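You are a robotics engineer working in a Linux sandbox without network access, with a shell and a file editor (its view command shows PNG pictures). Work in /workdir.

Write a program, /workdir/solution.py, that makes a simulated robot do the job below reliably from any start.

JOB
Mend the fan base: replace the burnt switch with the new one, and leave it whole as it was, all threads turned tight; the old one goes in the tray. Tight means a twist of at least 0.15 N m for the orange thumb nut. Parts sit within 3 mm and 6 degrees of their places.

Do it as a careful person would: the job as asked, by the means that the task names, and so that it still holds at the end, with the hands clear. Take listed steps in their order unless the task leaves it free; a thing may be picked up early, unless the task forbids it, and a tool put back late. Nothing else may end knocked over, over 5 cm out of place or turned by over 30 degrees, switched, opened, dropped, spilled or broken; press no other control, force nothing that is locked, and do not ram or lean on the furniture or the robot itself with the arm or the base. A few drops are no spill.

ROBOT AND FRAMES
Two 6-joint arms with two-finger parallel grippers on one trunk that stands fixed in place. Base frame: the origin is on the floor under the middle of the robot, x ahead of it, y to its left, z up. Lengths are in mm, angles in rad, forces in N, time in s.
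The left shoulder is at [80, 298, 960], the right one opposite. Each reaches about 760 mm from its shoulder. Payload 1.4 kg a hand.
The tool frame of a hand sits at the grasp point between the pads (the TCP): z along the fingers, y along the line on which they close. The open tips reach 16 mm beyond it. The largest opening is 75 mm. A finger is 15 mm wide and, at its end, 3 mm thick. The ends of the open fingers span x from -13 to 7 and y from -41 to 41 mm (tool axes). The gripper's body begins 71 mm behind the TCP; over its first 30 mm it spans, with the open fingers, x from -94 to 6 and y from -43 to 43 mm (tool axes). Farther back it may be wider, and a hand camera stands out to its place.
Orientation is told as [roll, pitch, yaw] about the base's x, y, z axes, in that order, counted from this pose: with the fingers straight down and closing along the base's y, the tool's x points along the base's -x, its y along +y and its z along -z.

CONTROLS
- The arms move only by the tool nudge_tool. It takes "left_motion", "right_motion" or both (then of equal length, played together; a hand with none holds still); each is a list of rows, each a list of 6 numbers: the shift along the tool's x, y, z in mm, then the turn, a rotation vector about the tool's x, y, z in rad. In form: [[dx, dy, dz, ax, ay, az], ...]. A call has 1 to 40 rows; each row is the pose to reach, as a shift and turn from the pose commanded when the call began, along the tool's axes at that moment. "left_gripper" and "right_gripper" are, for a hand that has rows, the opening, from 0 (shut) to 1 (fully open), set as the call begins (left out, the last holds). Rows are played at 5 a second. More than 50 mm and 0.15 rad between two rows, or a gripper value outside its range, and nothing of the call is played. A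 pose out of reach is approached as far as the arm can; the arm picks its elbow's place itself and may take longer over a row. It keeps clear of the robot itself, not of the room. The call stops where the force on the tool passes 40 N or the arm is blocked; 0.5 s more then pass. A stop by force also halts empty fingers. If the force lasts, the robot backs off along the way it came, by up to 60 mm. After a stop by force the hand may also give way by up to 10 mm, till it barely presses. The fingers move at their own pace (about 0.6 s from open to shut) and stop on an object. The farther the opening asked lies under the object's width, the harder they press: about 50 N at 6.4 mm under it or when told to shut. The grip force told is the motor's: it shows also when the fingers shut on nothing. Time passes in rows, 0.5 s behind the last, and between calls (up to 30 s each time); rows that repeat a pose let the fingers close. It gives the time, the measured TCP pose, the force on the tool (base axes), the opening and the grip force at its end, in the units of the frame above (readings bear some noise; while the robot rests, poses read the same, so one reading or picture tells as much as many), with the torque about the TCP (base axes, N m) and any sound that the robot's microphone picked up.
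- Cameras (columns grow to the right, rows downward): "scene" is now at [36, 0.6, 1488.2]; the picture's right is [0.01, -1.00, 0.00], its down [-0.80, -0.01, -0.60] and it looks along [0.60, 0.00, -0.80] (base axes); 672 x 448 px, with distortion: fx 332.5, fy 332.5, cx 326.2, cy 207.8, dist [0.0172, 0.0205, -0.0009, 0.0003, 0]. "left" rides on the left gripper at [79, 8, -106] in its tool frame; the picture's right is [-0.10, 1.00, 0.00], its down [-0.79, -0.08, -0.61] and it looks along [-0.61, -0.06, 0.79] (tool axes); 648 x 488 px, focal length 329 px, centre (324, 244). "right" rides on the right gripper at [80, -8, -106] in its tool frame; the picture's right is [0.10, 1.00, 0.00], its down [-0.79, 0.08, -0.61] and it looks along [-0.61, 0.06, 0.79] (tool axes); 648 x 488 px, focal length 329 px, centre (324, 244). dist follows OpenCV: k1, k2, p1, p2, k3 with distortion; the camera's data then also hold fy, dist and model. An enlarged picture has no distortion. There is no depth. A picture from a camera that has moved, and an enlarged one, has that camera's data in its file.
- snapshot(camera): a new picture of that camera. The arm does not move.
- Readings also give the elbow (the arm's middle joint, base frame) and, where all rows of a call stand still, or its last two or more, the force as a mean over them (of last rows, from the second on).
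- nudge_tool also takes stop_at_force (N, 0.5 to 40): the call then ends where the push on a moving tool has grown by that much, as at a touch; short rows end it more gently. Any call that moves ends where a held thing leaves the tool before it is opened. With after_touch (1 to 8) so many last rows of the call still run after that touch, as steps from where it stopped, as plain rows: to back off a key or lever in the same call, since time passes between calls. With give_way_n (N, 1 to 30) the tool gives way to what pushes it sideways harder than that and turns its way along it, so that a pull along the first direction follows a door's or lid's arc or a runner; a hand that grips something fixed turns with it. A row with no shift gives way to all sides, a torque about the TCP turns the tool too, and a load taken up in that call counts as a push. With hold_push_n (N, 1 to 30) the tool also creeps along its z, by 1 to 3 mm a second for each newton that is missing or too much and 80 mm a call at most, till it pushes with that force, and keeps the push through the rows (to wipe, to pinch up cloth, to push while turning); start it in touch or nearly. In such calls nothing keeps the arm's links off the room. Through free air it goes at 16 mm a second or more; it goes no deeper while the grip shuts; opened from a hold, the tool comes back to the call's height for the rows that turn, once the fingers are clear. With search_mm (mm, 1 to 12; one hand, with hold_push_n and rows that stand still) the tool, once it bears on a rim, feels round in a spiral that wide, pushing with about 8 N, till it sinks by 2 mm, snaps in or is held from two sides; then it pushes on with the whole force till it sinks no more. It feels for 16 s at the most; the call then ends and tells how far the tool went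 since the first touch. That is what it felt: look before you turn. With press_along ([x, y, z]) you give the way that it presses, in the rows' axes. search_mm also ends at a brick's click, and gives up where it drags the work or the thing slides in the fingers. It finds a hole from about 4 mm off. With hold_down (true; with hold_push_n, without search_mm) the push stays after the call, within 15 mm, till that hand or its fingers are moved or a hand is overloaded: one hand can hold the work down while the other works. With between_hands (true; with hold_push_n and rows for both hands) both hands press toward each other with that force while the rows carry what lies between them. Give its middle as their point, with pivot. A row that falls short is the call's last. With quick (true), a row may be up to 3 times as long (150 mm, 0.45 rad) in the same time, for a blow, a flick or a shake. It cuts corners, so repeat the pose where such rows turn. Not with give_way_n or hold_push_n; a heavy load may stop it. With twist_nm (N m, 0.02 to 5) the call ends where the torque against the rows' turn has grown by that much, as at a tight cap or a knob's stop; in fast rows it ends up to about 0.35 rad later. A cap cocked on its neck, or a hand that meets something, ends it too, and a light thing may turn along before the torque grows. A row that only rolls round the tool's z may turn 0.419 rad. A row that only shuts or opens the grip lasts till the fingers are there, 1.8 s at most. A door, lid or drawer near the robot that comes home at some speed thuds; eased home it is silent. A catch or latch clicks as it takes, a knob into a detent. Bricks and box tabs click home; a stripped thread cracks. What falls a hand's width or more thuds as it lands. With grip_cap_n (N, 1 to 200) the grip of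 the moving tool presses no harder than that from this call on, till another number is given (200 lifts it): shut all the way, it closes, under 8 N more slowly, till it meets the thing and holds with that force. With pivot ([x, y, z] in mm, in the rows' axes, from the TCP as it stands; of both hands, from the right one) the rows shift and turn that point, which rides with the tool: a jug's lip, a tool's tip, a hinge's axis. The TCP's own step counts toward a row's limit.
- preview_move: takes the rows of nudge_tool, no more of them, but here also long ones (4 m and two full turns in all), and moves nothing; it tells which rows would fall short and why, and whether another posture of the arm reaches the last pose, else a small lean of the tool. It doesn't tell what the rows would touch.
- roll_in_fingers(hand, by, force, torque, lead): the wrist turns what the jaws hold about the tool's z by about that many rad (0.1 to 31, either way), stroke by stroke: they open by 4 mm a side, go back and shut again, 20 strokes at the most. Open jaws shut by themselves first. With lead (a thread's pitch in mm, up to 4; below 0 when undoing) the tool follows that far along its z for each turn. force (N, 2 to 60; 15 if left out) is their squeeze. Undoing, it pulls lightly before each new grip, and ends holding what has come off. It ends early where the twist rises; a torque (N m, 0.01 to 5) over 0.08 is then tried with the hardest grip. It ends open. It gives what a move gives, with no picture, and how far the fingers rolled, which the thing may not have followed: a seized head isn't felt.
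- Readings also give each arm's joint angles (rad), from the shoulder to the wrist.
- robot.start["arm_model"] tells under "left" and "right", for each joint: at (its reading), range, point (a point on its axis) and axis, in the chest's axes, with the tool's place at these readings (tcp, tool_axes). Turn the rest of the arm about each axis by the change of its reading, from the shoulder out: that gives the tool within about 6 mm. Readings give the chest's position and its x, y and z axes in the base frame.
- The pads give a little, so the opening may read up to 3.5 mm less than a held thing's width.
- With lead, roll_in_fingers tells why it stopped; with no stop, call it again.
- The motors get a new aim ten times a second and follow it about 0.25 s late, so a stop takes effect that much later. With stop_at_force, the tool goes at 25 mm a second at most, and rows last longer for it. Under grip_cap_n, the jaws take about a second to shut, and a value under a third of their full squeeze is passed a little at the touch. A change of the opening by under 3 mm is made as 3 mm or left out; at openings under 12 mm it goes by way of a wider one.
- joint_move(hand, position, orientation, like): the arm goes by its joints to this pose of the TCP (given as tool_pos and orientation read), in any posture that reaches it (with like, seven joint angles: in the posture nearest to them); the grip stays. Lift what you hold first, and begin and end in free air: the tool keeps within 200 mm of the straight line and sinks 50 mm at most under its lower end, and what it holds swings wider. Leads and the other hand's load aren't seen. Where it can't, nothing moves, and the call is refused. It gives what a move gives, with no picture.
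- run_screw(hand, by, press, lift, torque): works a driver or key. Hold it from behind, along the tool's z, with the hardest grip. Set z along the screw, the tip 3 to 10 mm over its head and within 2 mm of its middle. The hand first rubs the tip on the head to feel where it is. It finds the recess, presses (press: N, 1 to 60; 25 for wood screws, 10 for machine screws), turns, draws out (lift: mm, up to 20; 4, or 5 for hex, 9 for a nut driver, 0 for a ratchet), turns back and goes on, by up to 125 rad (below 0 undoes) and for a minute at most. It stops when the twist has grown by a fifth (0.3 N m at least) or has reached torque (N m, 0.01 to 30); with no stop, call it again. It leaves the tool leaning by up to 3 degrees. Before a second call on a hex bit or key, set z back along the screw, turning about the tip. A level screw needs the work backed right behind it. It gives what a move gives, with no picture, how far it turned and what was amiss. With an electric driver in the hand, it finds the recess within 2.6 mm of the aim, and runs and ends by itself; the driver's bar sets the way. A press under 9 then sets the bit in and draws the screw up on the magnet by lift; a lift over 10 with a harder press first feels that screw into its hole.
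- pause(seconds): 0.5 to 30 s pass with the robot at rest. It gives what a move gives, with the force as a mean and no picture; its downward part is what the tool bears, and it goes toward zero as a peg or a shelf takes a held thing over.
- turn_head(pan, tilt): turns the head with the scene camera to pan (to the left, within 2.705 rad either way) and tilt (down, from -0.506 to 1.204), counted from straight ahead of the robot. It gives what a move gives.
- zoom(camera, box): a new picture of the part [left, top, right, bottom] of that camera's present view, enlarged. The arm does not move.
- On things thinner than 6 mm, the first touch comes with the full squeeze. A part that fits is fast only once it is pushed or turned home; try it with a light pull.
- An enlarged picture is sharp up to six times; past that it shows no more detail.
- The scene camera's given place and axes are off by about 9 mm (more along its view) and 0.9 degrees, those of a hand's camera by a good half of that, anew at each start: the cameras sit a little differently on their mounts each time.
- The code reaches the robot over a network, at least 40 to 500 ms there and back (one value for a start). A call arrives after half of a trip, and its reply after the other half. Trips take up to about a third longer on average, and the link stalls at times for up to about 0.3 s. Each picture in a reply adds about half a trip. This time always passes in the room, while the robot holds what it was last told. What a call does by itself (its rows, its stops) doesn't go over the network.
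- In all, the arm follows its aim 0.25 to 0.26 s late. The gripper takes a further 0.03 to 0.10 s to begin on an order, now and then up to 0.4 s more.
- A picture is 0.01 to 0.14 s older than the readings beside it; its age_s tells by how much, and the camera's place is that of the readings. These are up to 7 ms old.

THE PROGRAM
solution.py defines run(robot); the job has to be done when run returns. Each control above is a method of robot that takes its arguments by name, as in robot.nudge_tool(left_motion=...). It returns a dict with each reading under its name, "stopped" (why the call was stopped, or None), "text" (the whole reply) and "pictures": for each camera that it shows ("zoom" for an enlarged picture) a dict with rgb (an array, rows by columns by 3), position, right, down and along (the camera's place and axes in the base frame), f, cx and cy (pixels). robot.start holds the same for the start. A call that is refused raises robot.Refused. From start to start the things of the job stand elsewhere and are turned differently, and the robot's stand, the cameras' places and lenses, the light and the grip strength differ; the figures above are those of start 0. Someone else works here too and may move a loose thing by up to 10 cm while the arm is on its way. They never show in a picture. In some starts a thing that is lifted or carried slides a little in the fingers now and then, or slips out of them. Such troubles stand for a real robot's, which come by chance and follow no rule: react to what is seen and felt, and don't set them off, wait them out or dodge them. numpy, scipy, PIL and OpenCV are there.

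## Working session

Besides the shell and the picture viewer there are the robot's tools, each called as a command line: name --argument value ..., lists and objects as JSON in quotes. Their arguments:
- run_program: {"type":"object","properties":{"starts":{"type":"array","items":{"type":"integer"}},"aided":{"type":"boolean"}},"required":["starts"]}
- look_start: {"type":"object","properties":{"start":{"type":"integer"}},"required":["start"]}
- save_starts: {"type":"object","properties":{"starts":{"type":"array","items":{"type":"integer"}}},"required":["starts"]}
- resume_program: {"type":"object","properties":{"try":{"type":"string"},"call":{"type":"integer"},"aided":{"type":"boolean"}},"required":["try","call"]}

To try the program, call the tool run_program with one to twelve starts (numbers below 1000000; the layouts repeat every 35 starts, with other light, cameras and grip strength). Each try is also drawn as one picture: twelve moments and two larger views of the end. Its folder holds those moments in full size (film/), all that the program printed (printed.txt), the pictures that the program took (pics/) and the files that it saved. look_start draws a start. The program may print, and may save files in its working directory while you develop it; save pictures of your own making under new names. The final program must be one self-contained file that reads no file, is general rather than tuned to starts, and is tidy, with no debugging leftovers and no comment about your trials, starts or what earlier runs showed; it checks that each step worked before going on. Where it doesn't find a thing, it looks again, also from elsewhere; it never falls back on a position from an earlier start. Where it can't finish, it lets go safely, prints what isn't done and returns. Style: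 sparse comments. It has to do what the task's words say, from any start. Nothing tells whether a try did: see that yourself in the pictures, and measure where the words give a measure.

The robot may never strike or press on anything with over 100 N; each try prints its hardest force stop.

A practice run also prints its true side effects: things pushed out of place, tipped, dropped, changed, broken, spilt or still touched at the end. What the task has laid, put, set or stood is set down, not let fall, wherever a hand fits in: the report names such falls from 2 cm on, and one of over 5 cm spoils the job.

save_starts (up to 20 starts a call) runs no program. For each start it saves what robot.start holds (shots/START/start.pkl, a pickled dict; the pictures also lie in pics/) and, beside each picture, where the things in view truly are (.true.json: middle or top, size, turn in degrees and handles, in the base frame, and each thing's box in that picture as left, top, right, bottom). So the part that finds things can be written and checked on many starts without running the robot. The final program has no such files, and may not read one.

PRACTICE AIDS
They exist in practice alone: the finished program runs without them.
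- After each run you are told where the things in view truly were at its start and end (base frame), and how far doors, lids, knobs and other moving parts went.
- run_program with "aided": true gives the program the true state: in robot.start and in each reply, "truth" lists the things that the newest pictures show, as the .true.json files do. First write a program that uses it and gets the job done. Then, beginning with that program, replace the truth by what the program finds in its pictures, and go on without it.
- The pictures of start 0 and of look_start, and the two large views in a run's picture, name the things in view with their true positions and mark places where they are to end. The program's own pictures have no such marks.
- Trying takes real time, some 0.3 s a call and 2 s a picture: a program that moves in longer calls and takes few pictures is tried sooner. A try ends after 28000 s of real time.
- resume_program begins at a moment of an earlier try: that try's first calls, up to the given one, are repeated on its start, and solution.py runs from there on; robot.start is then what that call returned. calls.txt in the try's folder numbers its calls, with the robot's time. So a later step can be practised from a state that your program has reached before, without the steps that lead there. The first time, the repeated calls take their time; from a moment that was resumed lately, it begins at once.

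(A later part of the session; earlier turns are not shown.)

```bash
cd /workdir; cat src/h_plan.py
```

```text
# ---------------------------------------------------------------- planning

ALL_ROUND = grid_moves(turns=np.arange(24) * 15 * DEG)
STOPOVER, BLIND = 2.5, 1.5
# For tight spots: the cost of a grip that is off the middle, shallower, rolled, begun with less opening, or askew.
GRIP_CHANGES = [(abs(x) + 0.4 * z + abs(roll) / 0.1 + narrower / 6 + abs(askew) / 0.1, x,
                 shift(z=12 - z) @ pose(rz(askew) @ rx(roll)) @ shift(z=-12), narrower, askew)
                for (narrower, askew), x, z, roll in itertools.product([(0, 0), (6, 0), (0, 0.35), (0, -0.35)],
                                                                       (0, 1, -1, 2, -2), (0, 2.5), (0, 0.14, -0.14))]


def guard_cost(readings, skin):
    """The robot keeps its hands off its own shelf, going by its readings."""
    cost, near = np.zeros(len(readings)), readings[:, 0, 3] < SHELF.corners[:, 0].max() + 150
    P = skin @ readings[near, :3, :3].transpose(0, 2, 1) + readings[near, None, :3, 3]
    apart = (np.abs(P - SHELF.middle) - np.ptp(SHELF.corners, axis=0) / 2).max(2).min(1)
    cost[near] = np.where(apart < 3, np.inf, 5 * np.exp(-np.maximum(apart, 0) / 8))
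    return cost


def ease(arm, terrain, tools, width, lift):
    """The cost of each tool pose; infinite where the arm cannot come down to it from lift above."""
    cost = np.full(len(tools), np.inf)
    high = raised(tools, lift)
    spare = np.minimum(arm.spare(tools), np.maximum(arm.spare(high), arm.spare(leaned(arm.hand, high, 3 * DEG))))
    k = np.flatnonzero(spare > 0)
    if len(k) == 0:
        return cost
    skin, q = hand_skin(arm.hand, width), arm.joints_for(tools[k])
    tips, body = skin[skin[:, 2] > -12], skin[skin[:, 2] <= -12]
    readings, (_, hinge, wrist) = arm_points(arm.hand, q)
    cost[k] = np.exp(-spare[k] / 0.09) + 1.5 * np.exp((Q_LOW[2] - q[:, 2]) / 0.1) + guard_cost(readings, skin)
    cost[k[np.minimum(terrain.above(wrist, 44), terrain.above(hinge, 44)) < 48]] = np.inf
    for points, margin, least, price in ((tips, 2, 0.5, np.inf), (body, 0, 0, np.inf), (body, 2, 2, 3), (tips, 6, 0.5, 0.5)):
        k = np.flatnonzero(np.isfinite(cost))
        cost[k[terrain.gaps(tools[k], points, margin) < least]] += price
    for margin, weight in ((6, 1.), (14, 0.5)):
        cost[k] += weight * np.exp(-np.maximum(terrain.gaps(tools[k], body, margin), -4) / 7)
    for T in arm.shunned:
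        like = np.einsum('nij,ij->n', tools[:, :3, :3], T[:3, :3]) > 1 + 2 * np.cos(12 * DEG)
        cost += 1.5 * (like & (np.linalg.norm(tools[:, :3, 3] - T[:3, 3], axis=1) < 40))
    return cost


def leaning(tools):
    return np.arccos(np.clip(-tools[..., 2, 2], -1, 1))


def route(arm, terrain, goal, skin):
    """Tool poses that lead to the goal, as low as they can and clear of everything."""
    start = arm.pose
    first, last = arm.joints_for(start), arm.joints_for(goal)
    count = int(2 + max(gap(start, goal)[0] / 18, np.abs(last - first).max() / 0.09))
    t = np.linspace(0, 1, count)[:, None]
    swept = arm.pose_at(first + t * (last - first))
    line = start[:3, 3] + t * (goal[:3, 3] - start[:3, 3])
    aside = np.cross(UP, line[-1] - line[0])
    best = (np.inf, None)
    for places in [swept[:, :3, 3]] + [line + bulge * np.sin(np.pi * t) * aside for bulge in (0, .2, -.2, .4, -.4)]:
        path = swept.copy()
        path[:, :3, 3] = places
        for _ in range(2):
            lowest = path[:, 2, 3] + np.maximum(22 - terrain.gaps(path, skin, 20), 0)
            path[:, 2, 3] = np.minimum(np.maximum.accumulate(lowest), np.maximum.accumulate(lowest[::-1])[::-1])
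            q = np.clip(arm.joints_for(path, 0.4), Q_LOW - 0.05, Q_HIGH + 0.05)
            path = arm.pose_at(q)
        steps = np.linalg.norm(np.diff(np.r_[line[:1], path[:, :3, 3], line[-1:]], axis=0), axis=1)
        room = terrain.gaps(path, skin, 10).min()
        cost = steps.sum() + 3 * path[:, 2, 3].mean() + 40 * max(15 - room, 0) + 2 * (steps[0] + steps[-1])
        smooth = (np.abs(np.diff(q, axis=0)).max(1) < 0.25 + steps[1:-1] / 200).all()
        if room > 3 and smooth and cost < best[0]:
            best = (cost, path)
    if best[1] is None:
        arm.shunned.append(goal)
        raise Trouble(f'the {arm.hand} hand finds no free way')
    return list(best[1])


def vantage(room, arm, point, distance, but=()):
    """A tool pose from which the hand's camera looks at a point from about that far."""
    toward = np.arctan2(*(point - shoulder(arm.hand))[1::-1])
    tries, costs = [], []
    for turn, lean, far in itertools.product(span(1.5, 0.25), np.arange(-0.5, 0.7, 0.1), (1, 1.25, 1.5, 1.8, 2.2)):
        R = tool_axes(toward + turn, lean)
        tries.append(pose(R, point - R @ (arm.mount[:3, 3] + far * distance * unit([-0.4, 0, 0.92]))))
        costs.append(far + 0.1 * abs(turn) + 0.3 * abs(lean))
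    tries, terrain = np.array(tries), room.terrain()
    costs += ease(arm, terrain, tries, 75, 0) + 9 * (terrain.gaps(tries, hand_skin(arm.hand, 75), 20) < 25)
    solids = room.solids(but) + room.trunk()[:1]
    around, best = point + np.r_[[6 * UP], outline(10, 10, 0)], (None, np.inf)
    for k in np.argsort(costs)[:(costs < 9).sum()]:
        if costs[k] < best[1]:
            hidden = behind(solids, apply(tries[k], arm.mount[:3, 3]), around)
            cost = np.inf if hidden[0] else costs[k] + 2 * hidden.mean()
            best = min(best, (tries[k], cost), key=lambda pair: pair[1])
    return best


class Goal:
    """Poses at which a part may end, with their costs; suits tells which tool poses may leave it there."""

    def __init__(self, poses, costs=0., fine=False, suits=None):
        self.poses, self.costs, self.fine, self.suits = np.array(poses), np.zeros(len(poses)) + costs, fine, suits


def free_places(room, part, rests, wish, count):
    """Poses on the bare table, at the spots that cost least by their room and by wish, and those costs."""
    taken = room.solids([part]) + [s for other in room.parts if other is not part for s in other.reserved]
    room_left = ndimage.distance_transform_edt(room.bare & ~footprint(taken)) * CELL
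    spots = np.dstack(np.meshgrid(MAP_X[::8], MAP_Y[::8], [room.table], indexing='ij')).reshape(-1, 3)
    inner = np.ptp(part.shape.corners[:, :2], axis=0).min() / 2
    free = room_left[cells(spots)] - inner
    reach = np.min([np.abs(np.linalg.norm((spots - shoulder(hand))[:, :2], axis=1) - 370) for hand in SIDE], 0)
    brink = ndimage.distance_transform_edt(room.top)[cells(spots)] * CELL - min(inner, 30)
    costs = wish(spots) + np.exp(-free / 30) + 2.5 * np.exp(-brink / 35) + (reach / (220 if part.small else 110)) ** 2
    costs += sum(3 * (np.linalg.norm((spots - T[:3, 3])[:, :2], axis=1) < 50) for arm in room.arms for T in arm.shunned)
    costs[free < 12] = np.inf
    chosen = []
    for k in np.argsort(costs)[:np.isfinite(costs).sum()]:
        if len(chosen) < count and all(np.linalg.norm(spots[k] - spots[other]) > 40 for other in chosen):
            chosen.append(k)
    poses, prices = [], []
    for rest in rests:
        rest = shift(*-apply(rest, part.shape.middle)[:2]) @ rest
        for k, T in itertools.product(chosen, ALL_ROUND @ rest):
            T = shift(*spots[k]) @ T
            if room_left[cells(apply(T, part.skin))].min() > 8:
                poses.append(T)
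                prices.append(costs[k])
    return np.reshape(poses, (-1, 4, 4)), np.array(prices)


class Plan:
    """The cheapest way to get a part to its goal, putting it down in between for another grip or hand if need be."""

    def __init__(self, room, part, goal, but=()):
        self.room, self.arms, self.part, self.goal = room, room.arms, part, goal
        self.terrain = room.terrain([part, *but])
        self.usable = np.where(part.usable, 0, np.inf)
        self.held = (self.costs(goal.poses, goal.fine, goal.suits) + goal.costs[:, None, None]).min(0, initial=np.inf) + self.usable
        self.stops = None

    def add_stops(self):
        """Works out the cost of going on from each stopover, and lowers that of holding the part by each grip."""
        if self.stops is not None:
            return
        part, ends = self.part, (self.part.middle, self.goal.poses[self.goal.costs.argmin(), :3, 3])
        self.stops, prices = free_places(self.room, part, part.rests[:3], lambda P: sum(np.linalg.norm(P - e, axis=1) for e in ends) / 900, 36)
        self.slack = np.array([part.slack_at(T) for T in self.stops])
        take = self.costs(self.stops)
        rings = take.reshape(len(take), len(self.arms), -1, part.ring)
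        give = np.min([np.roll(rings, k, 3).reshape(take.shape) + self.tilting(k * part.step, 0)[:, None, None] for k in range(-2, 3)], 0)
        for _ in range(3):
            self.onward = STOPOVER + prices + (take + self.held).min((1, 2))
            self.held = np.minimum(self.held, (give + self.onward[:, None, None]).min(0, initial=np.inf) + self.usable)

    def tilting(self, angle, more):
        return np.where(abs(angle) <= self.slack + more, 0.4 * (angle / self.slack) ** 2, np.inf)

    def price(self, arm, tools, opening, fine, suits):
        """The cost of holding the part with the tool at each pose."""
        cost = np.full(len(tools), np.inf)
        k = (np.abs(tools[:, 2, 1]) < 0.45) & (tools[:, 2, 2] < -0.45)
        if suits is not None:
            k[k] = suits(arm, tools[k])
        cost[k] = ease(arm, self.terrain, tools[k], opening, self.part.lift if fine else 40)
        k = np.isfinite(cost) & (not fine)
        cost[k] += BLIND * (self.terrain.gaps(tools[k], SIGHT_LINE, 2) < 0)
        return cost + (3 if fine else 0.5) * leaning(tools) ** 2 + 3 * tools[:, 2, 1] ** 2

    def costs(self, poses, fine=False, suits=None, change=np.eye(4), narrower=0):
        """By pose, arm and grip."""
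        part = self.part
        costs = np.empty((len(poses), len(self.arms), len(part.grips)))
        for (a, arm), width in itertools.product(enumerate(self.arms), set(part.widths)):
            k = part.widths == width
            tools = (poses[:, None] @ (part.grips[k] @ change)).reshape(-1, 4, 4)
            costs[:, a, k] = self.price(arm, tools, part.opening(width) - narrower, fine, suits).reshape(len(poses), k.sum())
        return costs + (part.widths != part.widths[0]) * (3 if fine else 0.1)

    def grip(self):
        """The arm, the grip, its width and the opening with which to take the part from where it lies, if there are any."""
        part = self.part
        take = self.costs(part.pose[None], part.seated)[0]
        if not (take + self.held).min() < (take + self.usable).min() + self.held.min() + STOPOVER:
            self.add_stops()
        best = (np.inf, None)
        for penalty, aside, change, narrower, askew in GRIP_CHANGES[:1 if part.seated else None]:
            if penalty + self.held.min() < best[0] and (part.twins == 1 or not askew):
                along, change = (np.eye(4), shift(3 * aside) @ change) if part.small else (shift(y=12 * aside), change)
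                costs = self.costs((part.pose @ along)[None], part.seated, None, change, narrower)[0] + self.held + penalty
                a, g = np.unravel_index(costs.argmin(), costs.shape)
                if costs[a, g] < best[0]:
                    grip = along @ part.grips[g] @ change
                    width = np.ptp(part.shape.corners @ grip[:3, 1]) - 1 if askew else part.widths[g]
                    best = (costs[a, g], self.arms[a], grip, width, part.opening(part.widths[g]) - narrower)
        if best[1] is not None: trace('plan', self, *best)  # DEV
        return None if best[1] is None else best[1:]

    def drag(self):
        """For a part that lies too tightly to be gripped: the arm, the tool pose with the shut tips on it, and where to drag it."""
        part = self.part
        skin, body = apply(part.pose, part.skin), apply(part.pose, part.shape.solids[0].corners)
        ways = np.array([way for way in grid_moves(span(42, 7), span(42, 7))[:, :3, 3] if 10 < np.linalg.norm(way) < 45])
        passed = skin + np.linspace(0.2, 1, 5)[:, None, None, None] * ways[:, None] + 4 * UP
        costs = 60 * (self.terrain.above(passed, 0) < 0).mean(2).max(0) + 6 * (self.terrain.above(passed[-1], 14) < 0).mean(1)
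        take = self.costs(np.array([shift(*way) @ part.pose for way in ways])) + self.held
        costs += 0.5 * np.minimum(take.min((1, 2)), 26) + np.linalg.norm(ways, axis=1) / 50
        top = np.r_[body.mean(0)[:2], body[:, 2].max()]
        tools = shift(*top) @ np.array([pose(tool_axes(yaw * 15 * DEG, lean)) for yaw in range(24) for lean in span(0.6, 0.15)]) @ shift(-1, 0, -16)
        best = (np.inf, None)
        for k, arm in itertools.product(np.argsort(costs)[:12], self.arms):
            eases = np.max([ease(arm, self.terrain, shift(*t * ways[k] - 3 * UP) @ tools, 0, 40) for t in (0, 0.5, 1)], 0) + leaning(tools) ** 2
            best = min(best, (costs[k] + eases.min(), arm, tools[eases.argmin()], ways[k]), key=lambda choice: choice[0])
        if best[1] is None:
            raise Trouble(f'no hand can reach the {part.name}')
        return best[1:]

    def leaving(self, tools, fine=False, suits=None):
        """The cost of letting go at each tool pose; a part that has slid up in the fingers may end just short of the table."""
        arm, opening = self.part.arm, self.part.opening(self.part.width)
        costs = self.price(arm, tools, opening, fine, suits)
        return costs if fine else np.minimum(costs, self.price(arm, raised(tools, 4), opening, fine, suits) + 1.5)

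    def place(self):
        """Where to put the part that a hand holds, and whether that is the goal."""
        part, goal = self.part, self.goal
        grip = inv(part.in_hand)
        ends = self.leaving(goal.poses @ grip, goal.fine, goal.suits) + goal.costs
        best = (ends.min(), goal.poses[ends.argmin()], True)
        if best[0] < self.held.min() + STOPOVER:
            return best[1:]
        self.add_stops()
        for angle in span(2 * part.step, part.step / 2):
            point = shift(*apply(part.in_hand, part.shape.middle))
            tools = self.stops @ grip @ point @ pose(ry(angle)) @ inv(point)
            costs = self.leaving(tools) + self.tilting(angle, 2 * DEG) + self.onward
            if costs.min(initial=np.inf) < best[0]:
                best = (costs.min(), tools[costs.argmin()] @ part.in_hand, False)
        if not np.isfinite(best[0]):
            raise Trouble(f'there is no place for the {part.name}')
        return best[1:]


def parking(room, part):
    """Places on the table for a part that is taken off the base."""
    def wish(P):
        crowd = sum(np.exp(-(np.linalg.norm(P - t.middle, axis=1) - part.shape.radius) / 70) for t in (room.new, room.tray) if t.pose is not None)
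        return np.linalg.norm(P - part.home[:3, 3], axis=1) / 250 + 2 * crowd

    poses, costs = free_places(room, part, part.rests[:1], wish, 40)
    if len(poses) == 0:
        raise Trouble(f'there is no room for the {part.name}')
    return Goal(poses, costs)


def tray_floor(room, part):
    spots = room.tray.pose @ grid_moves((0, -22, 22), zs=[4])
    rests = [shift(*-apply(rest, part.shape.middle)[:2]) @ rest for rest in part.rests]
    return Goal([S @ T @ rest for S in spots for T in ALL_ROUND for rest in rests], np.repeat([0, 0.5, 0.5], len(ALL_ROUND) * len(rests)))


def in_seat(room, part):
    return Goal([part.home], fine=True)


def stroke_for(room, nut):
    """The arm that turns a nut best, and the tool poses of its anticlockwise stroke."""
    terrain, step = room.terrain([nut]), 8 * DEG
    best = (np.inf, None, None)
    for arm, g in itertools.product(room.arms, range(-8, 7)):
        tools = nut.home @ grid_moves(turns=np.arange(90) * step) @ nut.grips[g % nut.ring]
        costs = ease(arm, terrain, tools, nut.opening(nut.widths[0]), 18) / 2 + 2 * leaning(tools) ** 2
        for i, n in itertools.product(range(45), range(5, 26)):
            cost = costs[i:i + n].max() + 2 / ((n - 1) * step)
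            if cost < best[0]:
                best = (cost, arm, tools[i:i + n])
    if best[1] is None:
        raise Trouble(f'no hand can turn the {nut.name}')
    return best[1:]


def sweep(stroke):
    """The anticlockwise turns that a stroke makes."""
    return (len(stroke) - 1) * heading(stroke[1] @ inv(stroke[0])) / (2 * np.pi)


def about(nut, angles):
    """The motions that turn things about a nut's stud."""
    return nut.home @ grid_moves(turns=angles) @ inv(nut.home)


def on_stud(room, nut):
    """The nut on its stud, held so that the hand can go on clockwise."""
    terrain = room.terrain([nut])

    def suits(arm, tools):
        return np.all([ease(arm, terrain, M @ tools, nut.opening(nut.widths[0]), 18) < 4 for M in about(nut, [-24 * DEG, -48 * DEG])], 0)

    return Goal(nut.home @ grid_moves(turns=np.arange(45) * 8 * DEG), suits=suits)
```

```bash
cd /workdir; cat src/g_room.py
```

```text
# ---------------------------------------------------------------- what is where

CELL = 2.
MAP_X, MAP_Y = np.arange(60, 860, CELL), np.arange(-820, 820, CELL)


def cells(P):
    """The map's cells under some points."""
    i, j = np.round((P[..., 0] - MAP_X[0]) / CELL).astype(int), np.round((P[..., 1] - MAP_Y[0]) / CELL).astype(int)
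    return np.clip(i, 0, len(MAP_X) - 1), np.clip(j, 0, len(MAP_Y) - 1)


def footprint(solids):
    mask = np.zeros((len(MAP_X), len(MAP_Y)), np.uint8)
    for s in solids:
        corners = np.round((s.corners[:, 1::-1] - [MAP_Y[0], MAP_X[0]]) / CELL)
        cv2.fillConvexPoly(mask, cv2.convexHull(corners.astype(np.int32)), 1)
    return mask > 0


def blobs(mask, least=4):
    """The middles and areas of a mask's patches, the largest first."""
    _, _, stats, middles = cv2.connectedComponentsWithStats(mask.astype(np.uint8))
    return sorted([(m, s[4]) for m, s in zip(middles[1:], stats[1:]) if s[4] >= least], key=lambda b: -b[1])


def patches(mask, least, thinnest=4):
    """The separate parts of a mask on the map that have at least that area."""
    labels, _ = ndimage.label(ndimage.binary_opening(mask, iterations=thinnest) if thinnest else mask)
    return [labels == k for k in np.flatnonzero(np.bincount(labels.ravel()) * CELL ** 2 >= least) if k]


def slab(P, height):
    """An upright solid over level points."""
    corners = cv2.approxPolyDP(cv2.convexHull(P[:, :2].astype(np.float32)), 2, True)[:, 0]
    return Solid([(x, y, P[0, 2] + z) for x, y in corners for z in (0, height)])


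class Terrain:
    """The height of the table and of what stands on it."""

    def __init__(self, table, solids):
        self.widened = {}
        self.heights = np.full((len(MAP_X), len(MAP_Y)), table, np.float32)
        for s in solids:
            i, j = np.nonzero(footprint([s]))
            roof = s.planes[s.planes[:, 2] > 0.1]
            z = (-(np.c_[MAP_X[i], MAP_Y[j]] @ roof[:, :2].T + roof[:, 3]) / roof[:, 2]).min(1)
            self.heights[i, j] = np.maximum(self.heights[i, j], np.minimum(z, s.corners[:, 2].max()))

    def above(self, P, margin):
        """How high points are over all that is within the margin sideways."""
        if margin not in self.widened:
            disc = cv2.getStructuringElement(cv2.MORPH_ELLIPSE, (2 * round(margin / CELL) + 1,) * 2)
            self.widened[margin] = cv2.dilate(self.heights, disc)
        return P[..., 2] - self.widened[margin][cells(P)]

    def gaps(self, poses, skin, margin):
        """The same for the lowest point of a skin, at each of many poses."""
        chunks = np.array_split(poses, 1 + len(poses) * len(skin) // 500000)
        return np.concatenate([self.above(skin @ T[:, :3, :3].transpose(0, 2, 1) + T[:, None, :3, 3], margin).min(1) for T in chunks])


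class Room:
    """Keeps track of the things, by the head's camera and the hands'."""

    def __init__(self, robot):
        self.robot = robot
        self.arms = [Arm(robot, hand) for hand in SIDE]
        self.head = np.eye(4)
        self.frame = None
        self.table = shoulder('left')[2]
        self.bare = self.top = self.field = np.zeros((len(MAP_X), len(MAP_Y)), bool)
        self.base, self.tray = Thing('fan base', housing_shape()), Thing('tray', tray_shape())
        self.leaflet = Thing('leaflet', leaflet_shape())
        self.clutter = []
        self.nuts = [Nut('near thumb nut'), Nut('far thumb nut')]
        self.cover, self.battery = make_cover(), make_battery()
        self.burnt = make_switch('burnt switch', switch_shape('dark', 'dark', 'dark'), 'dark')
        self.new = make_switch('new switch', switch_shape('blue', 'grey', 'red'), 'blue')
        self.new.seated, self.new.lost = False, True

    @property
    def parts(self):
        return self.nuts + [self.cover, self.battery, self.burnt, self.new]

    def standing(self, but=()):
        """The things whose places are known and that no hand holds."""
        loose = [p for p in self.parts if p.arm is None and not p.lost]
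        return [t for t in [self.base, self.tray, self.leaflet] + self.clutter + loose if t not in but]

    def solids(self, but=()):
        return [s for thing in self.standing(but) for s in thing.solids]

    def trunk(self):
        """The robot's fixed parts, which the room's frame misses by as much as it misses the arms."""
        errors = [arm.error[6:] for arm in self.arms if arm.fixed_at is not None]
        return placed(TRUNK, shift(*0.7 * np.mean(errors or [np.zeros(3)], 0)))

    def fences(self):
        return [] if self.base.pose is None else placed(LINING + [BACK_WALL], self.base.pose)

    def terrain(self, but=()):
        return Terrain(self.table, self.solids(but) + self.trunk() + self.fences())

    def blockers(self, thing=None):
        """What may hide a thing."""
        held = [s for p in self.parts if p.arm and p is not thing for s in placed(p.shape.solids, p.arm.pose @ p.in_hand)]
        return self.solids([thing]) + held

    def robot_solids(self):
        return TRUNK[:1] + TRUNK[2:] + [s for arm in self.arms for s in arm_solids(arm.hand, arm.pose)]

    def support(self, eye, ray, height, solids):
        """The first point on a ray that is no higher than height over the table or anything on it."""
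        reach = min([s.entry(eye, ray[None], height)[0] for s in solids] + [(self.table + height - eye[2]) / min(ray[2], -1e-3)])
        return eye + reach * ray

    # ------------------------------------------------------------ the head's camera

    def scene(self, around=None, margin=20):
        if around is None:
            view = self.frame = View(self.robot.snapshot(camera='scene')['pictures']['scene'])
        else:
            view = View(self.robot.zoom(camera='scene', box=self.frame.box(around, margin))['pictures']['zoom'], self.frame)
        view.cam = view.told @ self.head
        return view

    def face(self, point):
        eye = self.frame.cam[:3, 3]
        down = np.arctan2(eye[2] - point[2], np.hypot(*point[:2]) - np.hypot(*eye[:2]))
        self.robot.turn_head(pan=float(np.arctan2(point[1], point[0])), tilt=float(np.clip(down - 0.1, 0.5, 1.1)))
        view = self.scene()
        if self.top.any():
            self.register(view)
        return view

    def set_base(self, T):
        self.base.pose, self.table = T, T[2, 3]
        for nut, (x, y) in zip(self.nuts, STUDS):
            nut.home = T @ shift(x, y, 80)
        self.cover.home = T @ shift(z=80)
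        self.battery.home = T @ shift(z=63)
        self.burnt.home = self.new.home = T @ SOCKET
        for part in self.parts:
            if part.seated:
                part.pose = part.home

    def base_in(self, view, sigmas):
        """The base's fit in a picture of the head's camera, which may be off by the sigmas."""
        T, back = inv(view.cam) @ self.base.pose, inv(view.cam)
        spread = spread_about(inv(T), sigmas) + np.diag(np.square([2, 2, 2, 1e-3, 1e-3, sigmas[3]]))
        return track(view, self.base.shape, T, spread, placed(self.blockers(self.base) + self.robot_solids(), back))

    def register(self, view):
        """Corrects the head's camera by the base, if the picture shows it."""
        fit = self.base_in(view, [3, 3, 3, .008, .008, .008])
        trace('register', fit.share, fit.count, (view.cam @ fit.T - self.base.pose)[:3, 3].round(1))  # DEV
        if fit.share > 0.6 and fit.count > 60:
            view.cam = self.base.pose @ inv(fit.T)
            self.head = inv(view.told) @ view.cam

    def spot_base(self, view):
        """Looks for the base by its two thumb nuts."""
        best = (60, None)
        orange = [uv for uv, _ in blobs(view.tint('orange') > 0, 12)[:6]]
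        across = np.subtract(STUDS[1], STUDS[0])
        for first, second in itertools.permutations(orange, 2):
            eye = view.cam[:3, 3]
            a, b = view.on_plane([first, second], eye[2] - 1) - eye
            depth = np.linalg.norm(across) / np.linalg.norm(b - a)
            yaw = np.arctan2(*(b - a)[1::-1]) - np.arctan2(across[1], across[0])
            T = pose(rz(yaw), eye + depth * (a + b) / 2 - 88 * UP)
            if 400 < depth < 900 and T[:2, 0] @ T[:2, 3] > 0:
                self.set_base(T)
                fit = self.base_in(view, [3, 3, 12, .012, .012, .012])
                if fit.share > 0.45 and fit.count > best[0]:
                    best = (fit.count, levelled(view.cam @ fit.T))
        if best[1] is not None:
            self.set_base(best[1])
        return best[1] is not None

    def find_base(self):
        for pan in (None, 0., 0.6, -0.6, 1.2, -1.2):
            if pan is not None:
                self.robot.turn_head(pan=pan, tilt=0.9)
            if not self.spot_base(self.scene()) or not self.spot_base(self.face(self.base.pose[:3, 3])):
                continue
            view = self.scene(apply(self.base.pose, self.base.shape.corners))
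            fit = self.base_in(view, [4, 4, 8, .012, .012, .012])
            if fit.share > 0.45:
                view.cam = pose(swing((view.cam @ fit.T)[:3, 2], UP) @ view.cam[:3, :3], view.cam[:3, 3])
                self.head = inv(view.told) @ view.cam
                self.set_base(levelled(view.cam @ fit.T))
                return
        raise Trouble('the fan base is not to be seen')

    def shelf_in(self, view):
        """The robot's shelf, if its edge is in a hand's picture; it is too near for its known place to tell what it hides."""
        shelf = self.trunk()[0]
        front, _, top = shelf.corners.max(0)
        if view.cam[0, 3] > front + 6:
            return []
        edge, at = Edges().line(-80 * Y_AXIS, 80 * Y_AXIS, n=240), shift(front, view.cam[1, 3], top)
        moves = at @ grid_moves(np.arange(-20, 6, 0.1), turns=span(0.03, 0.006))
        tries = inv(view.cam) @ moves
        inside = view.inside(view.project(edge.P @ tries[:, :3, :3].transpose(0, 2, 1) + tries[:, None, :3, 3])).sum(1)
        scores = score_poses(view, edge, tries, 3.) * len(edge.P) / (inside + 8)
        trace('shelf', round(float(scores.max()), 2), (moves[scores.argmax()] - at)[0, 3].round(1))  # DEV
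        return [shelf.at(moves[scores.argmax()] @ inv(at))] if scores.max() > 0.15 else []

    def obstacles(self, view, thing):
        """What may hide a thing from a view, in its camera's frame."""
        return placed(self.blockers(thing) + (self.shelf_in(view) if view.hand else self.robot_solids()), inv(view.cam))

    def search_table(self, view, thing, tries, blur):
        """Finds a thing that stands upright near one of the poses, by its rim."""
        back, others = inv(view.cam), self.obstacles(view, thing)
        scores = score_poses(view, thing.shape.rim.thinned(60), back @ tries, blur)
        best, least = (0.5, None), 60 if view.hand else 20
        for _ in range(4):
            T = tries[scores.argmax()]
            fit = track(view, thing.shape, back @ T, np.diag(np.square([5, 5, 2.5, .01, .01, .04])), others)
            score = fit.share + 0.2 * likeness(view, thing.shape, fit.T, others)
            if fit.count > least and score > best[0]:
                best = (score, levelled(view.cam @ fit.T))
            scores[np.linalg.norm(tries[:, :2, 3] - T[:2, 3], axis=1) < 15] = 0
        trace('search', thing, *best, view)  # DEV
        if best[1] is not None:
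            thing.pose = raised(best[1], tries[0, 2, 3] - best[1][2, 3])
        return best[1] is not None

    def find_moved(self, view, thing):
        """Finds a large thing on the table round the place where it was."""
        height, turns = self.table - thing.shape.corners[:, 2].min(), heading(thing.pose) + np.arange(-18, 18) * 5 * DEG
        around = shift(*thing.pose[:2, 3], height) @ grid_moves(span(130, 5), span(130, 5), turns=turns)
        room_left = ndimage.distance_transform_edt(self.field & ~footprint(self.base.solids)) * CELL
        tries = around[room_left[cells(around[:, :3, 3])] > 30]
        return len(tries) > 0 and self.search_table(view, thing, tries, round(max(1.5, 2.5 * view.f / gap(view.cam, thing.pose)[0]), 1))

    def find_tray(self, view):
        for uv, _ in blobs(view.tint('red') > 0, 100)[:3]:
            at = view.on_plane(uv, self.table + 15) - 15 * UP
            tries = shift(*at) @ grid_moves(span(48, 4), span(48, 4), turns=np.arange(0, np.pi, 5 * DEG))
            if np.linalg.norm(at[:2]) < 900 and self.search_table(view, self.tray, tries, 1.5):
                return True
        return False

    def find_leaflet(self, view):
        tries = self.base.pose @ grid_moves(np.arange(180, 420, 7), span(240, 7), turns=span(0.45, 0.03))
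        if not self.search_table(view, self.leaflet, tries, 1.5):
            self.leaflet.pose = None
            self.add_clutter(block(60, 350, 0, 265, (230, 0)).at(self.base.pose))

    def add_clutter(self, solid):
        self.clutter.append(Thing('obstacle', Shape([(solid, None)], 9), np.eye(4)))

    def map_table(self, view):
        """Marks the bare table, its top and the field where it may go on out of sight; other patches are low obstacles."""
        P = np.dstack(np.meshgrid(MAP_X, MAP_Y, [self.table], indexing='ij')).reshape(len(MAP_X), -1, 3)
        uv = view.pixel(P).astype(np.float32)
        hidden = view.mask(self.solids([self.new]) + self.robot_solids(), 2).astype(np.uint8)
        seen = view.inside(uv) & (cv2.remap(hidden, uv, None, cv2.INTER_NEAREST) == 0)
        r, g, b = (cv2.remap(np.ascontiguousarray(c), uv, None, cv2.INTER_LINEAR) for c in view.channels)
        away = np.linalg.norm(P - self.base.pose[:3, 3], axis=2)
        warm, green, light = (x - np.median(x[seen & (away < 260)]) for x in (ratio(r, b), ratio(g, r), np.log(g + 5)))
        bare = seen & (np.abs(warm) < 0.07) & (np.abs(green) < 0.05) & (np.abs(light) < 0.65)
        bare = np.any([patch for patch in patches(bare, 800) if (away[patch] < 420).sum() > 200], 0)
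        self.top = footprint([slab(P[bare], 1)])
        self.field = self.top | (~seen & (ndimage.distance_transform_edt(~self.top) * CELL < 130))
        self.bare = ndimage.binary_fill_holes(bare)
        for hole in patches(self.bare & ~bare, 2200, 0):
            self.bare &= ~hole
        self.bare &= ~footprint(self.fences())
        wood = seen & (warm > 0.14) & (light > -0.8) & (green < 0) & ndimage.binary_dilation(self.top, iterations=4)
        for patch in patches(wood, 400, 2):
            if patch.sum() * CELL ** 2 < 12000:
                self.add_clutter(slab(view.on_plane(view.pixel(P[patch]), self.table + 5) - 5 * UP, 11.5))
        for patch in patches(seen & (green > 0.1) & ~self.top, 8000):
            self.add_clutter(slab(P[patch], 100))

    def survey(self):
        self.find_base()
        self.clutter = []
        view = self.scene()
        self.find_leaflet(view)
        if not self.find_tray(view):
            sides = (self.face(apply(self.base.pose, [0, y, 0])) for y in (-400, 400))
            if not any(self.find_tray(side) for side in sides):
                raise Trouble('the tray is not to be seen')
            view = self.face(self.base.middle)
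        self.map_table(view)

    # ------------------------------------------------------------ loose parts

    def hints(self, view, part):
        """Points where a part may lie, by patches of its colour that nothing known accounts for."""
        others = self.solids([part])
        alike = [s for t in self.standing([part]) for s, c in zip(t.solids, t.shape.colours) if c in (part.colour, 'grey') or t is self.leaflet]
        robot = self.shelf_in(view) + placed(view.hand, view.cam) if view.hand else self.robot_solids()[part.colour != 'dark':]
        mask = (view.tint(part.colour) > 0) & ~view.mask(alike + robot, 1 if part.colour != 'dark' else 3)
        uv = np.dstack(np.meshgrid(np.arange(view.w), np.arange(view.h)))
        mask &= (self.field | footprint(others))[cells(view.on_plane(uv, self.table + 10))] | view.mask(self.base.solids)
        if part.colour == 'dark':
            mask = ndimage.binary_opening(mask, iterations=1 if part.small else 2)
        seat = apply(part.home, part.shape.middle)
        found = [(0, seat)] if not part.small and np.linalg.norm((part.middle - seat)[:2]) < 60 else []
        for middle, area in blobs(mask)[:40]:
            at = self.support(view.cam[:3, 3], view.cam[:3, :3] @ view.rays(middle), 8 if part.small else 15, others)
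            size = area * (apply(inv(view.cam), at)[2] / view.f / part.shape.radius) ** 2
            if 0.08 < size < 6:
                away = 0 if part.pose is None else np.linalg.norm((at - part.middle)[:2])
                found.append((abs(np.log(size / 1.3)) + away / 100, at))
        return [at for _, at in sorted(found, key=lambda pair: pair[0])]

    def places(self, part):
        """Points where a part could lie, the nearest to its last place first."""
        P = np.dstack(np.meshgrid(MAP_X[::10], MAP_Y[::10], [0.], indexing='ij')).reshape(-1, 3)
        terrain = self.terrain([part])
        P[:, 2] = -terrain.above(P, 0) + 8
        P = P[self.field[cells(P)] & (P[:, 2] < self.table + 50) & (terrain.above(P, 6) > -6)]
        last = self.base.middle if part.pose is None else part.middle
        P = P if part.pose is None or last[2] > self.table + 100 else np.r_[[last], P]
        return P[np.argsort(np.linalg.norm((P - last)[:, :2], axis=1))]

    def unseen(self, view, part, P):
        """Those of some points that a picture does not show well."""
        Pc = apply(inv(view.cam), P)
        near = (Pc[:, 2] < 400) & view.inside(view.project(Pc), 50) if view.hand else True
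        return P[~(near & view.shows(Pc, self.obstacles(view, part)))]

    def recognise(self, view, part, at):
        """The pose of a part that lies about at a point, whichever way up; None if it is not there."""
        back, shape, others = inv(view.cam), part.shape, self.obstacles(view, part)
        sigmas = [1.5, 1.5, 5, .15, .15, .12] if part.small else [5, 5, 20, .12, .12, .08]
        found = []
        for _ in range(2):
            for attitudes in part.attitudes:
                tries = [back @ pose(R, at - R @ shape.middle) for R in attitudes]
                for T in likely_poses(view, shape, tries, others, 2 if part.small else 4):
                    middle = apply(T, shape.middle)
                    fit = track(view, shape, T, spread_about(inv(T) @ pose(swing(UP, unit(middle)), middle), sigmas), others)
                    found.append((likeness(view, shape, fit.T, others), fit))
            like, fit = max(found, key=lambda pair: pair[0] + 0.9 * pair[1].share)
            at = apply(view.cam @ fit.T, shape.middle)
            if fit.share > 0.75 or like < 0.15:
                break
        corners = apply(fit.T, shape.corners)
        whole = not part.small or (view.inside(view.project(corners), -3).all() and max(fit.share, view.shows(corners, others).mean()) > 0.7)
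        sure = whole and fit.count > (20 if part.small else 60) and fit.share > (0.5 if part in self.nuts or not part.small else 0.4)
        if not sure or like < (0.25 if part.colour == 'dark' else 0.45 if fit.share < 0.7 else 0.14):
            trace('recognise', part, view, 0, None, like, fit.share)  # DEV
            return None
        T = view.cam @ part.right_way(view, fit.T, others)
        trace('recognise', part, view, 0, T, like, fit.share)  # DEV
        return T if part.pose is None else part.nearest_twin(T, part.pose)

    def borne(self, part, T, eye):
        """A pose seen from a point, moved along the line of sight to the table or a nut's stud if that is near."""
        middle, level = apply(T, part.shape.middle), self.lying(part, T, slack=12)
        ray = unit(middle - eye)
        if level is not None:
            along = (apply(level, part.shape.middle) - middle)[2] / ray[2]
        else:
            off = (part.home[:3, 3] - middle)[:2]
            along = off @ ray[:2] / (ray[:2] @ ray[:2] + 0.03) * (part in self.nuts and np.linalg.norm(off) < 9)
        return shift(*np.clip(along, -15, 15) * ray) @ T

    def note_seat(self, part):
        """Notes whether a part is in its seat, or a nut on its stud, by where it was seen."""
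        if part in self.nuts:
            off = part.middle - apply(part.home, part.shape.middle)
            part.seated = np.linalg.norm(off[:2]) < 4.5 and -4 < off[2] < 11 and abs(part.pose[2, 2]) > np.cos(25 * DEG)
            part.turns = np.clip(off[2] / PITCH, 0, THREAD)
        else:
            off = untwist(inv(part.home) @ part.nearest_twin(part.pose, part.home))
            # The housing's rim makes a seated cover look larger, and so nearer; the battery has play in its carrier.
            high, aside = 5 if part is self.cover else 2.5, 4.5 if part is self.battery else 2.5
            part.seated = np.linalg.norm(off[:2]) < aside and -5 < off[2] < high and np.linalg.norm(off[3:]) < 4 * DEG
        if part.seated:
            part.pose = part.home

    def out_of_the_way(self, part):
        taken = self.base.solids + [s for other in self.parts if other is not part for s in other.reserved]
        return not (footprint(part.solids) & footprint(taken)).any()

    def in_tray(self, part):
        """Whether a part lies in the tray."""
        return part.arm is None and not part.lost and (np.abs(apply(inv(self.tray.pose), part.middle)) < (52, 38, 26)).all()

    def lying(self, part, T, within=10 * DEG, slack=9.):
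        """The pose at rest on the table, or on the floor of the base or the tray, that is close to T, if there is one."""
        middle = apply(T, part.shape.middle)
        floor = self.support(middle + 30 * UP, -UP, 0, self.base.solids + self.tray.solids)[2] if part.small else self.table
        for rest in part.rests if floor < self.table + 25 else []:
            own = -rest[2, :3]
            if part.twins > 2 and abs(own[2]) < 0.5:
                own = -unit(T[2, :3] * [1, 1, 1e-6])
            down, height = T[:3, :3] @ own, apply(rest, part.shape.middle)[2]
            if -down[2] > np.cos(within) and abs(middle[2] - floor - height) < slack:
                R = swing(down, -UP) @ T[:3, :3]
                return pose(R, np.r_[middle[:2], floor + height] - R @ part.shape.middle)
        return None
```

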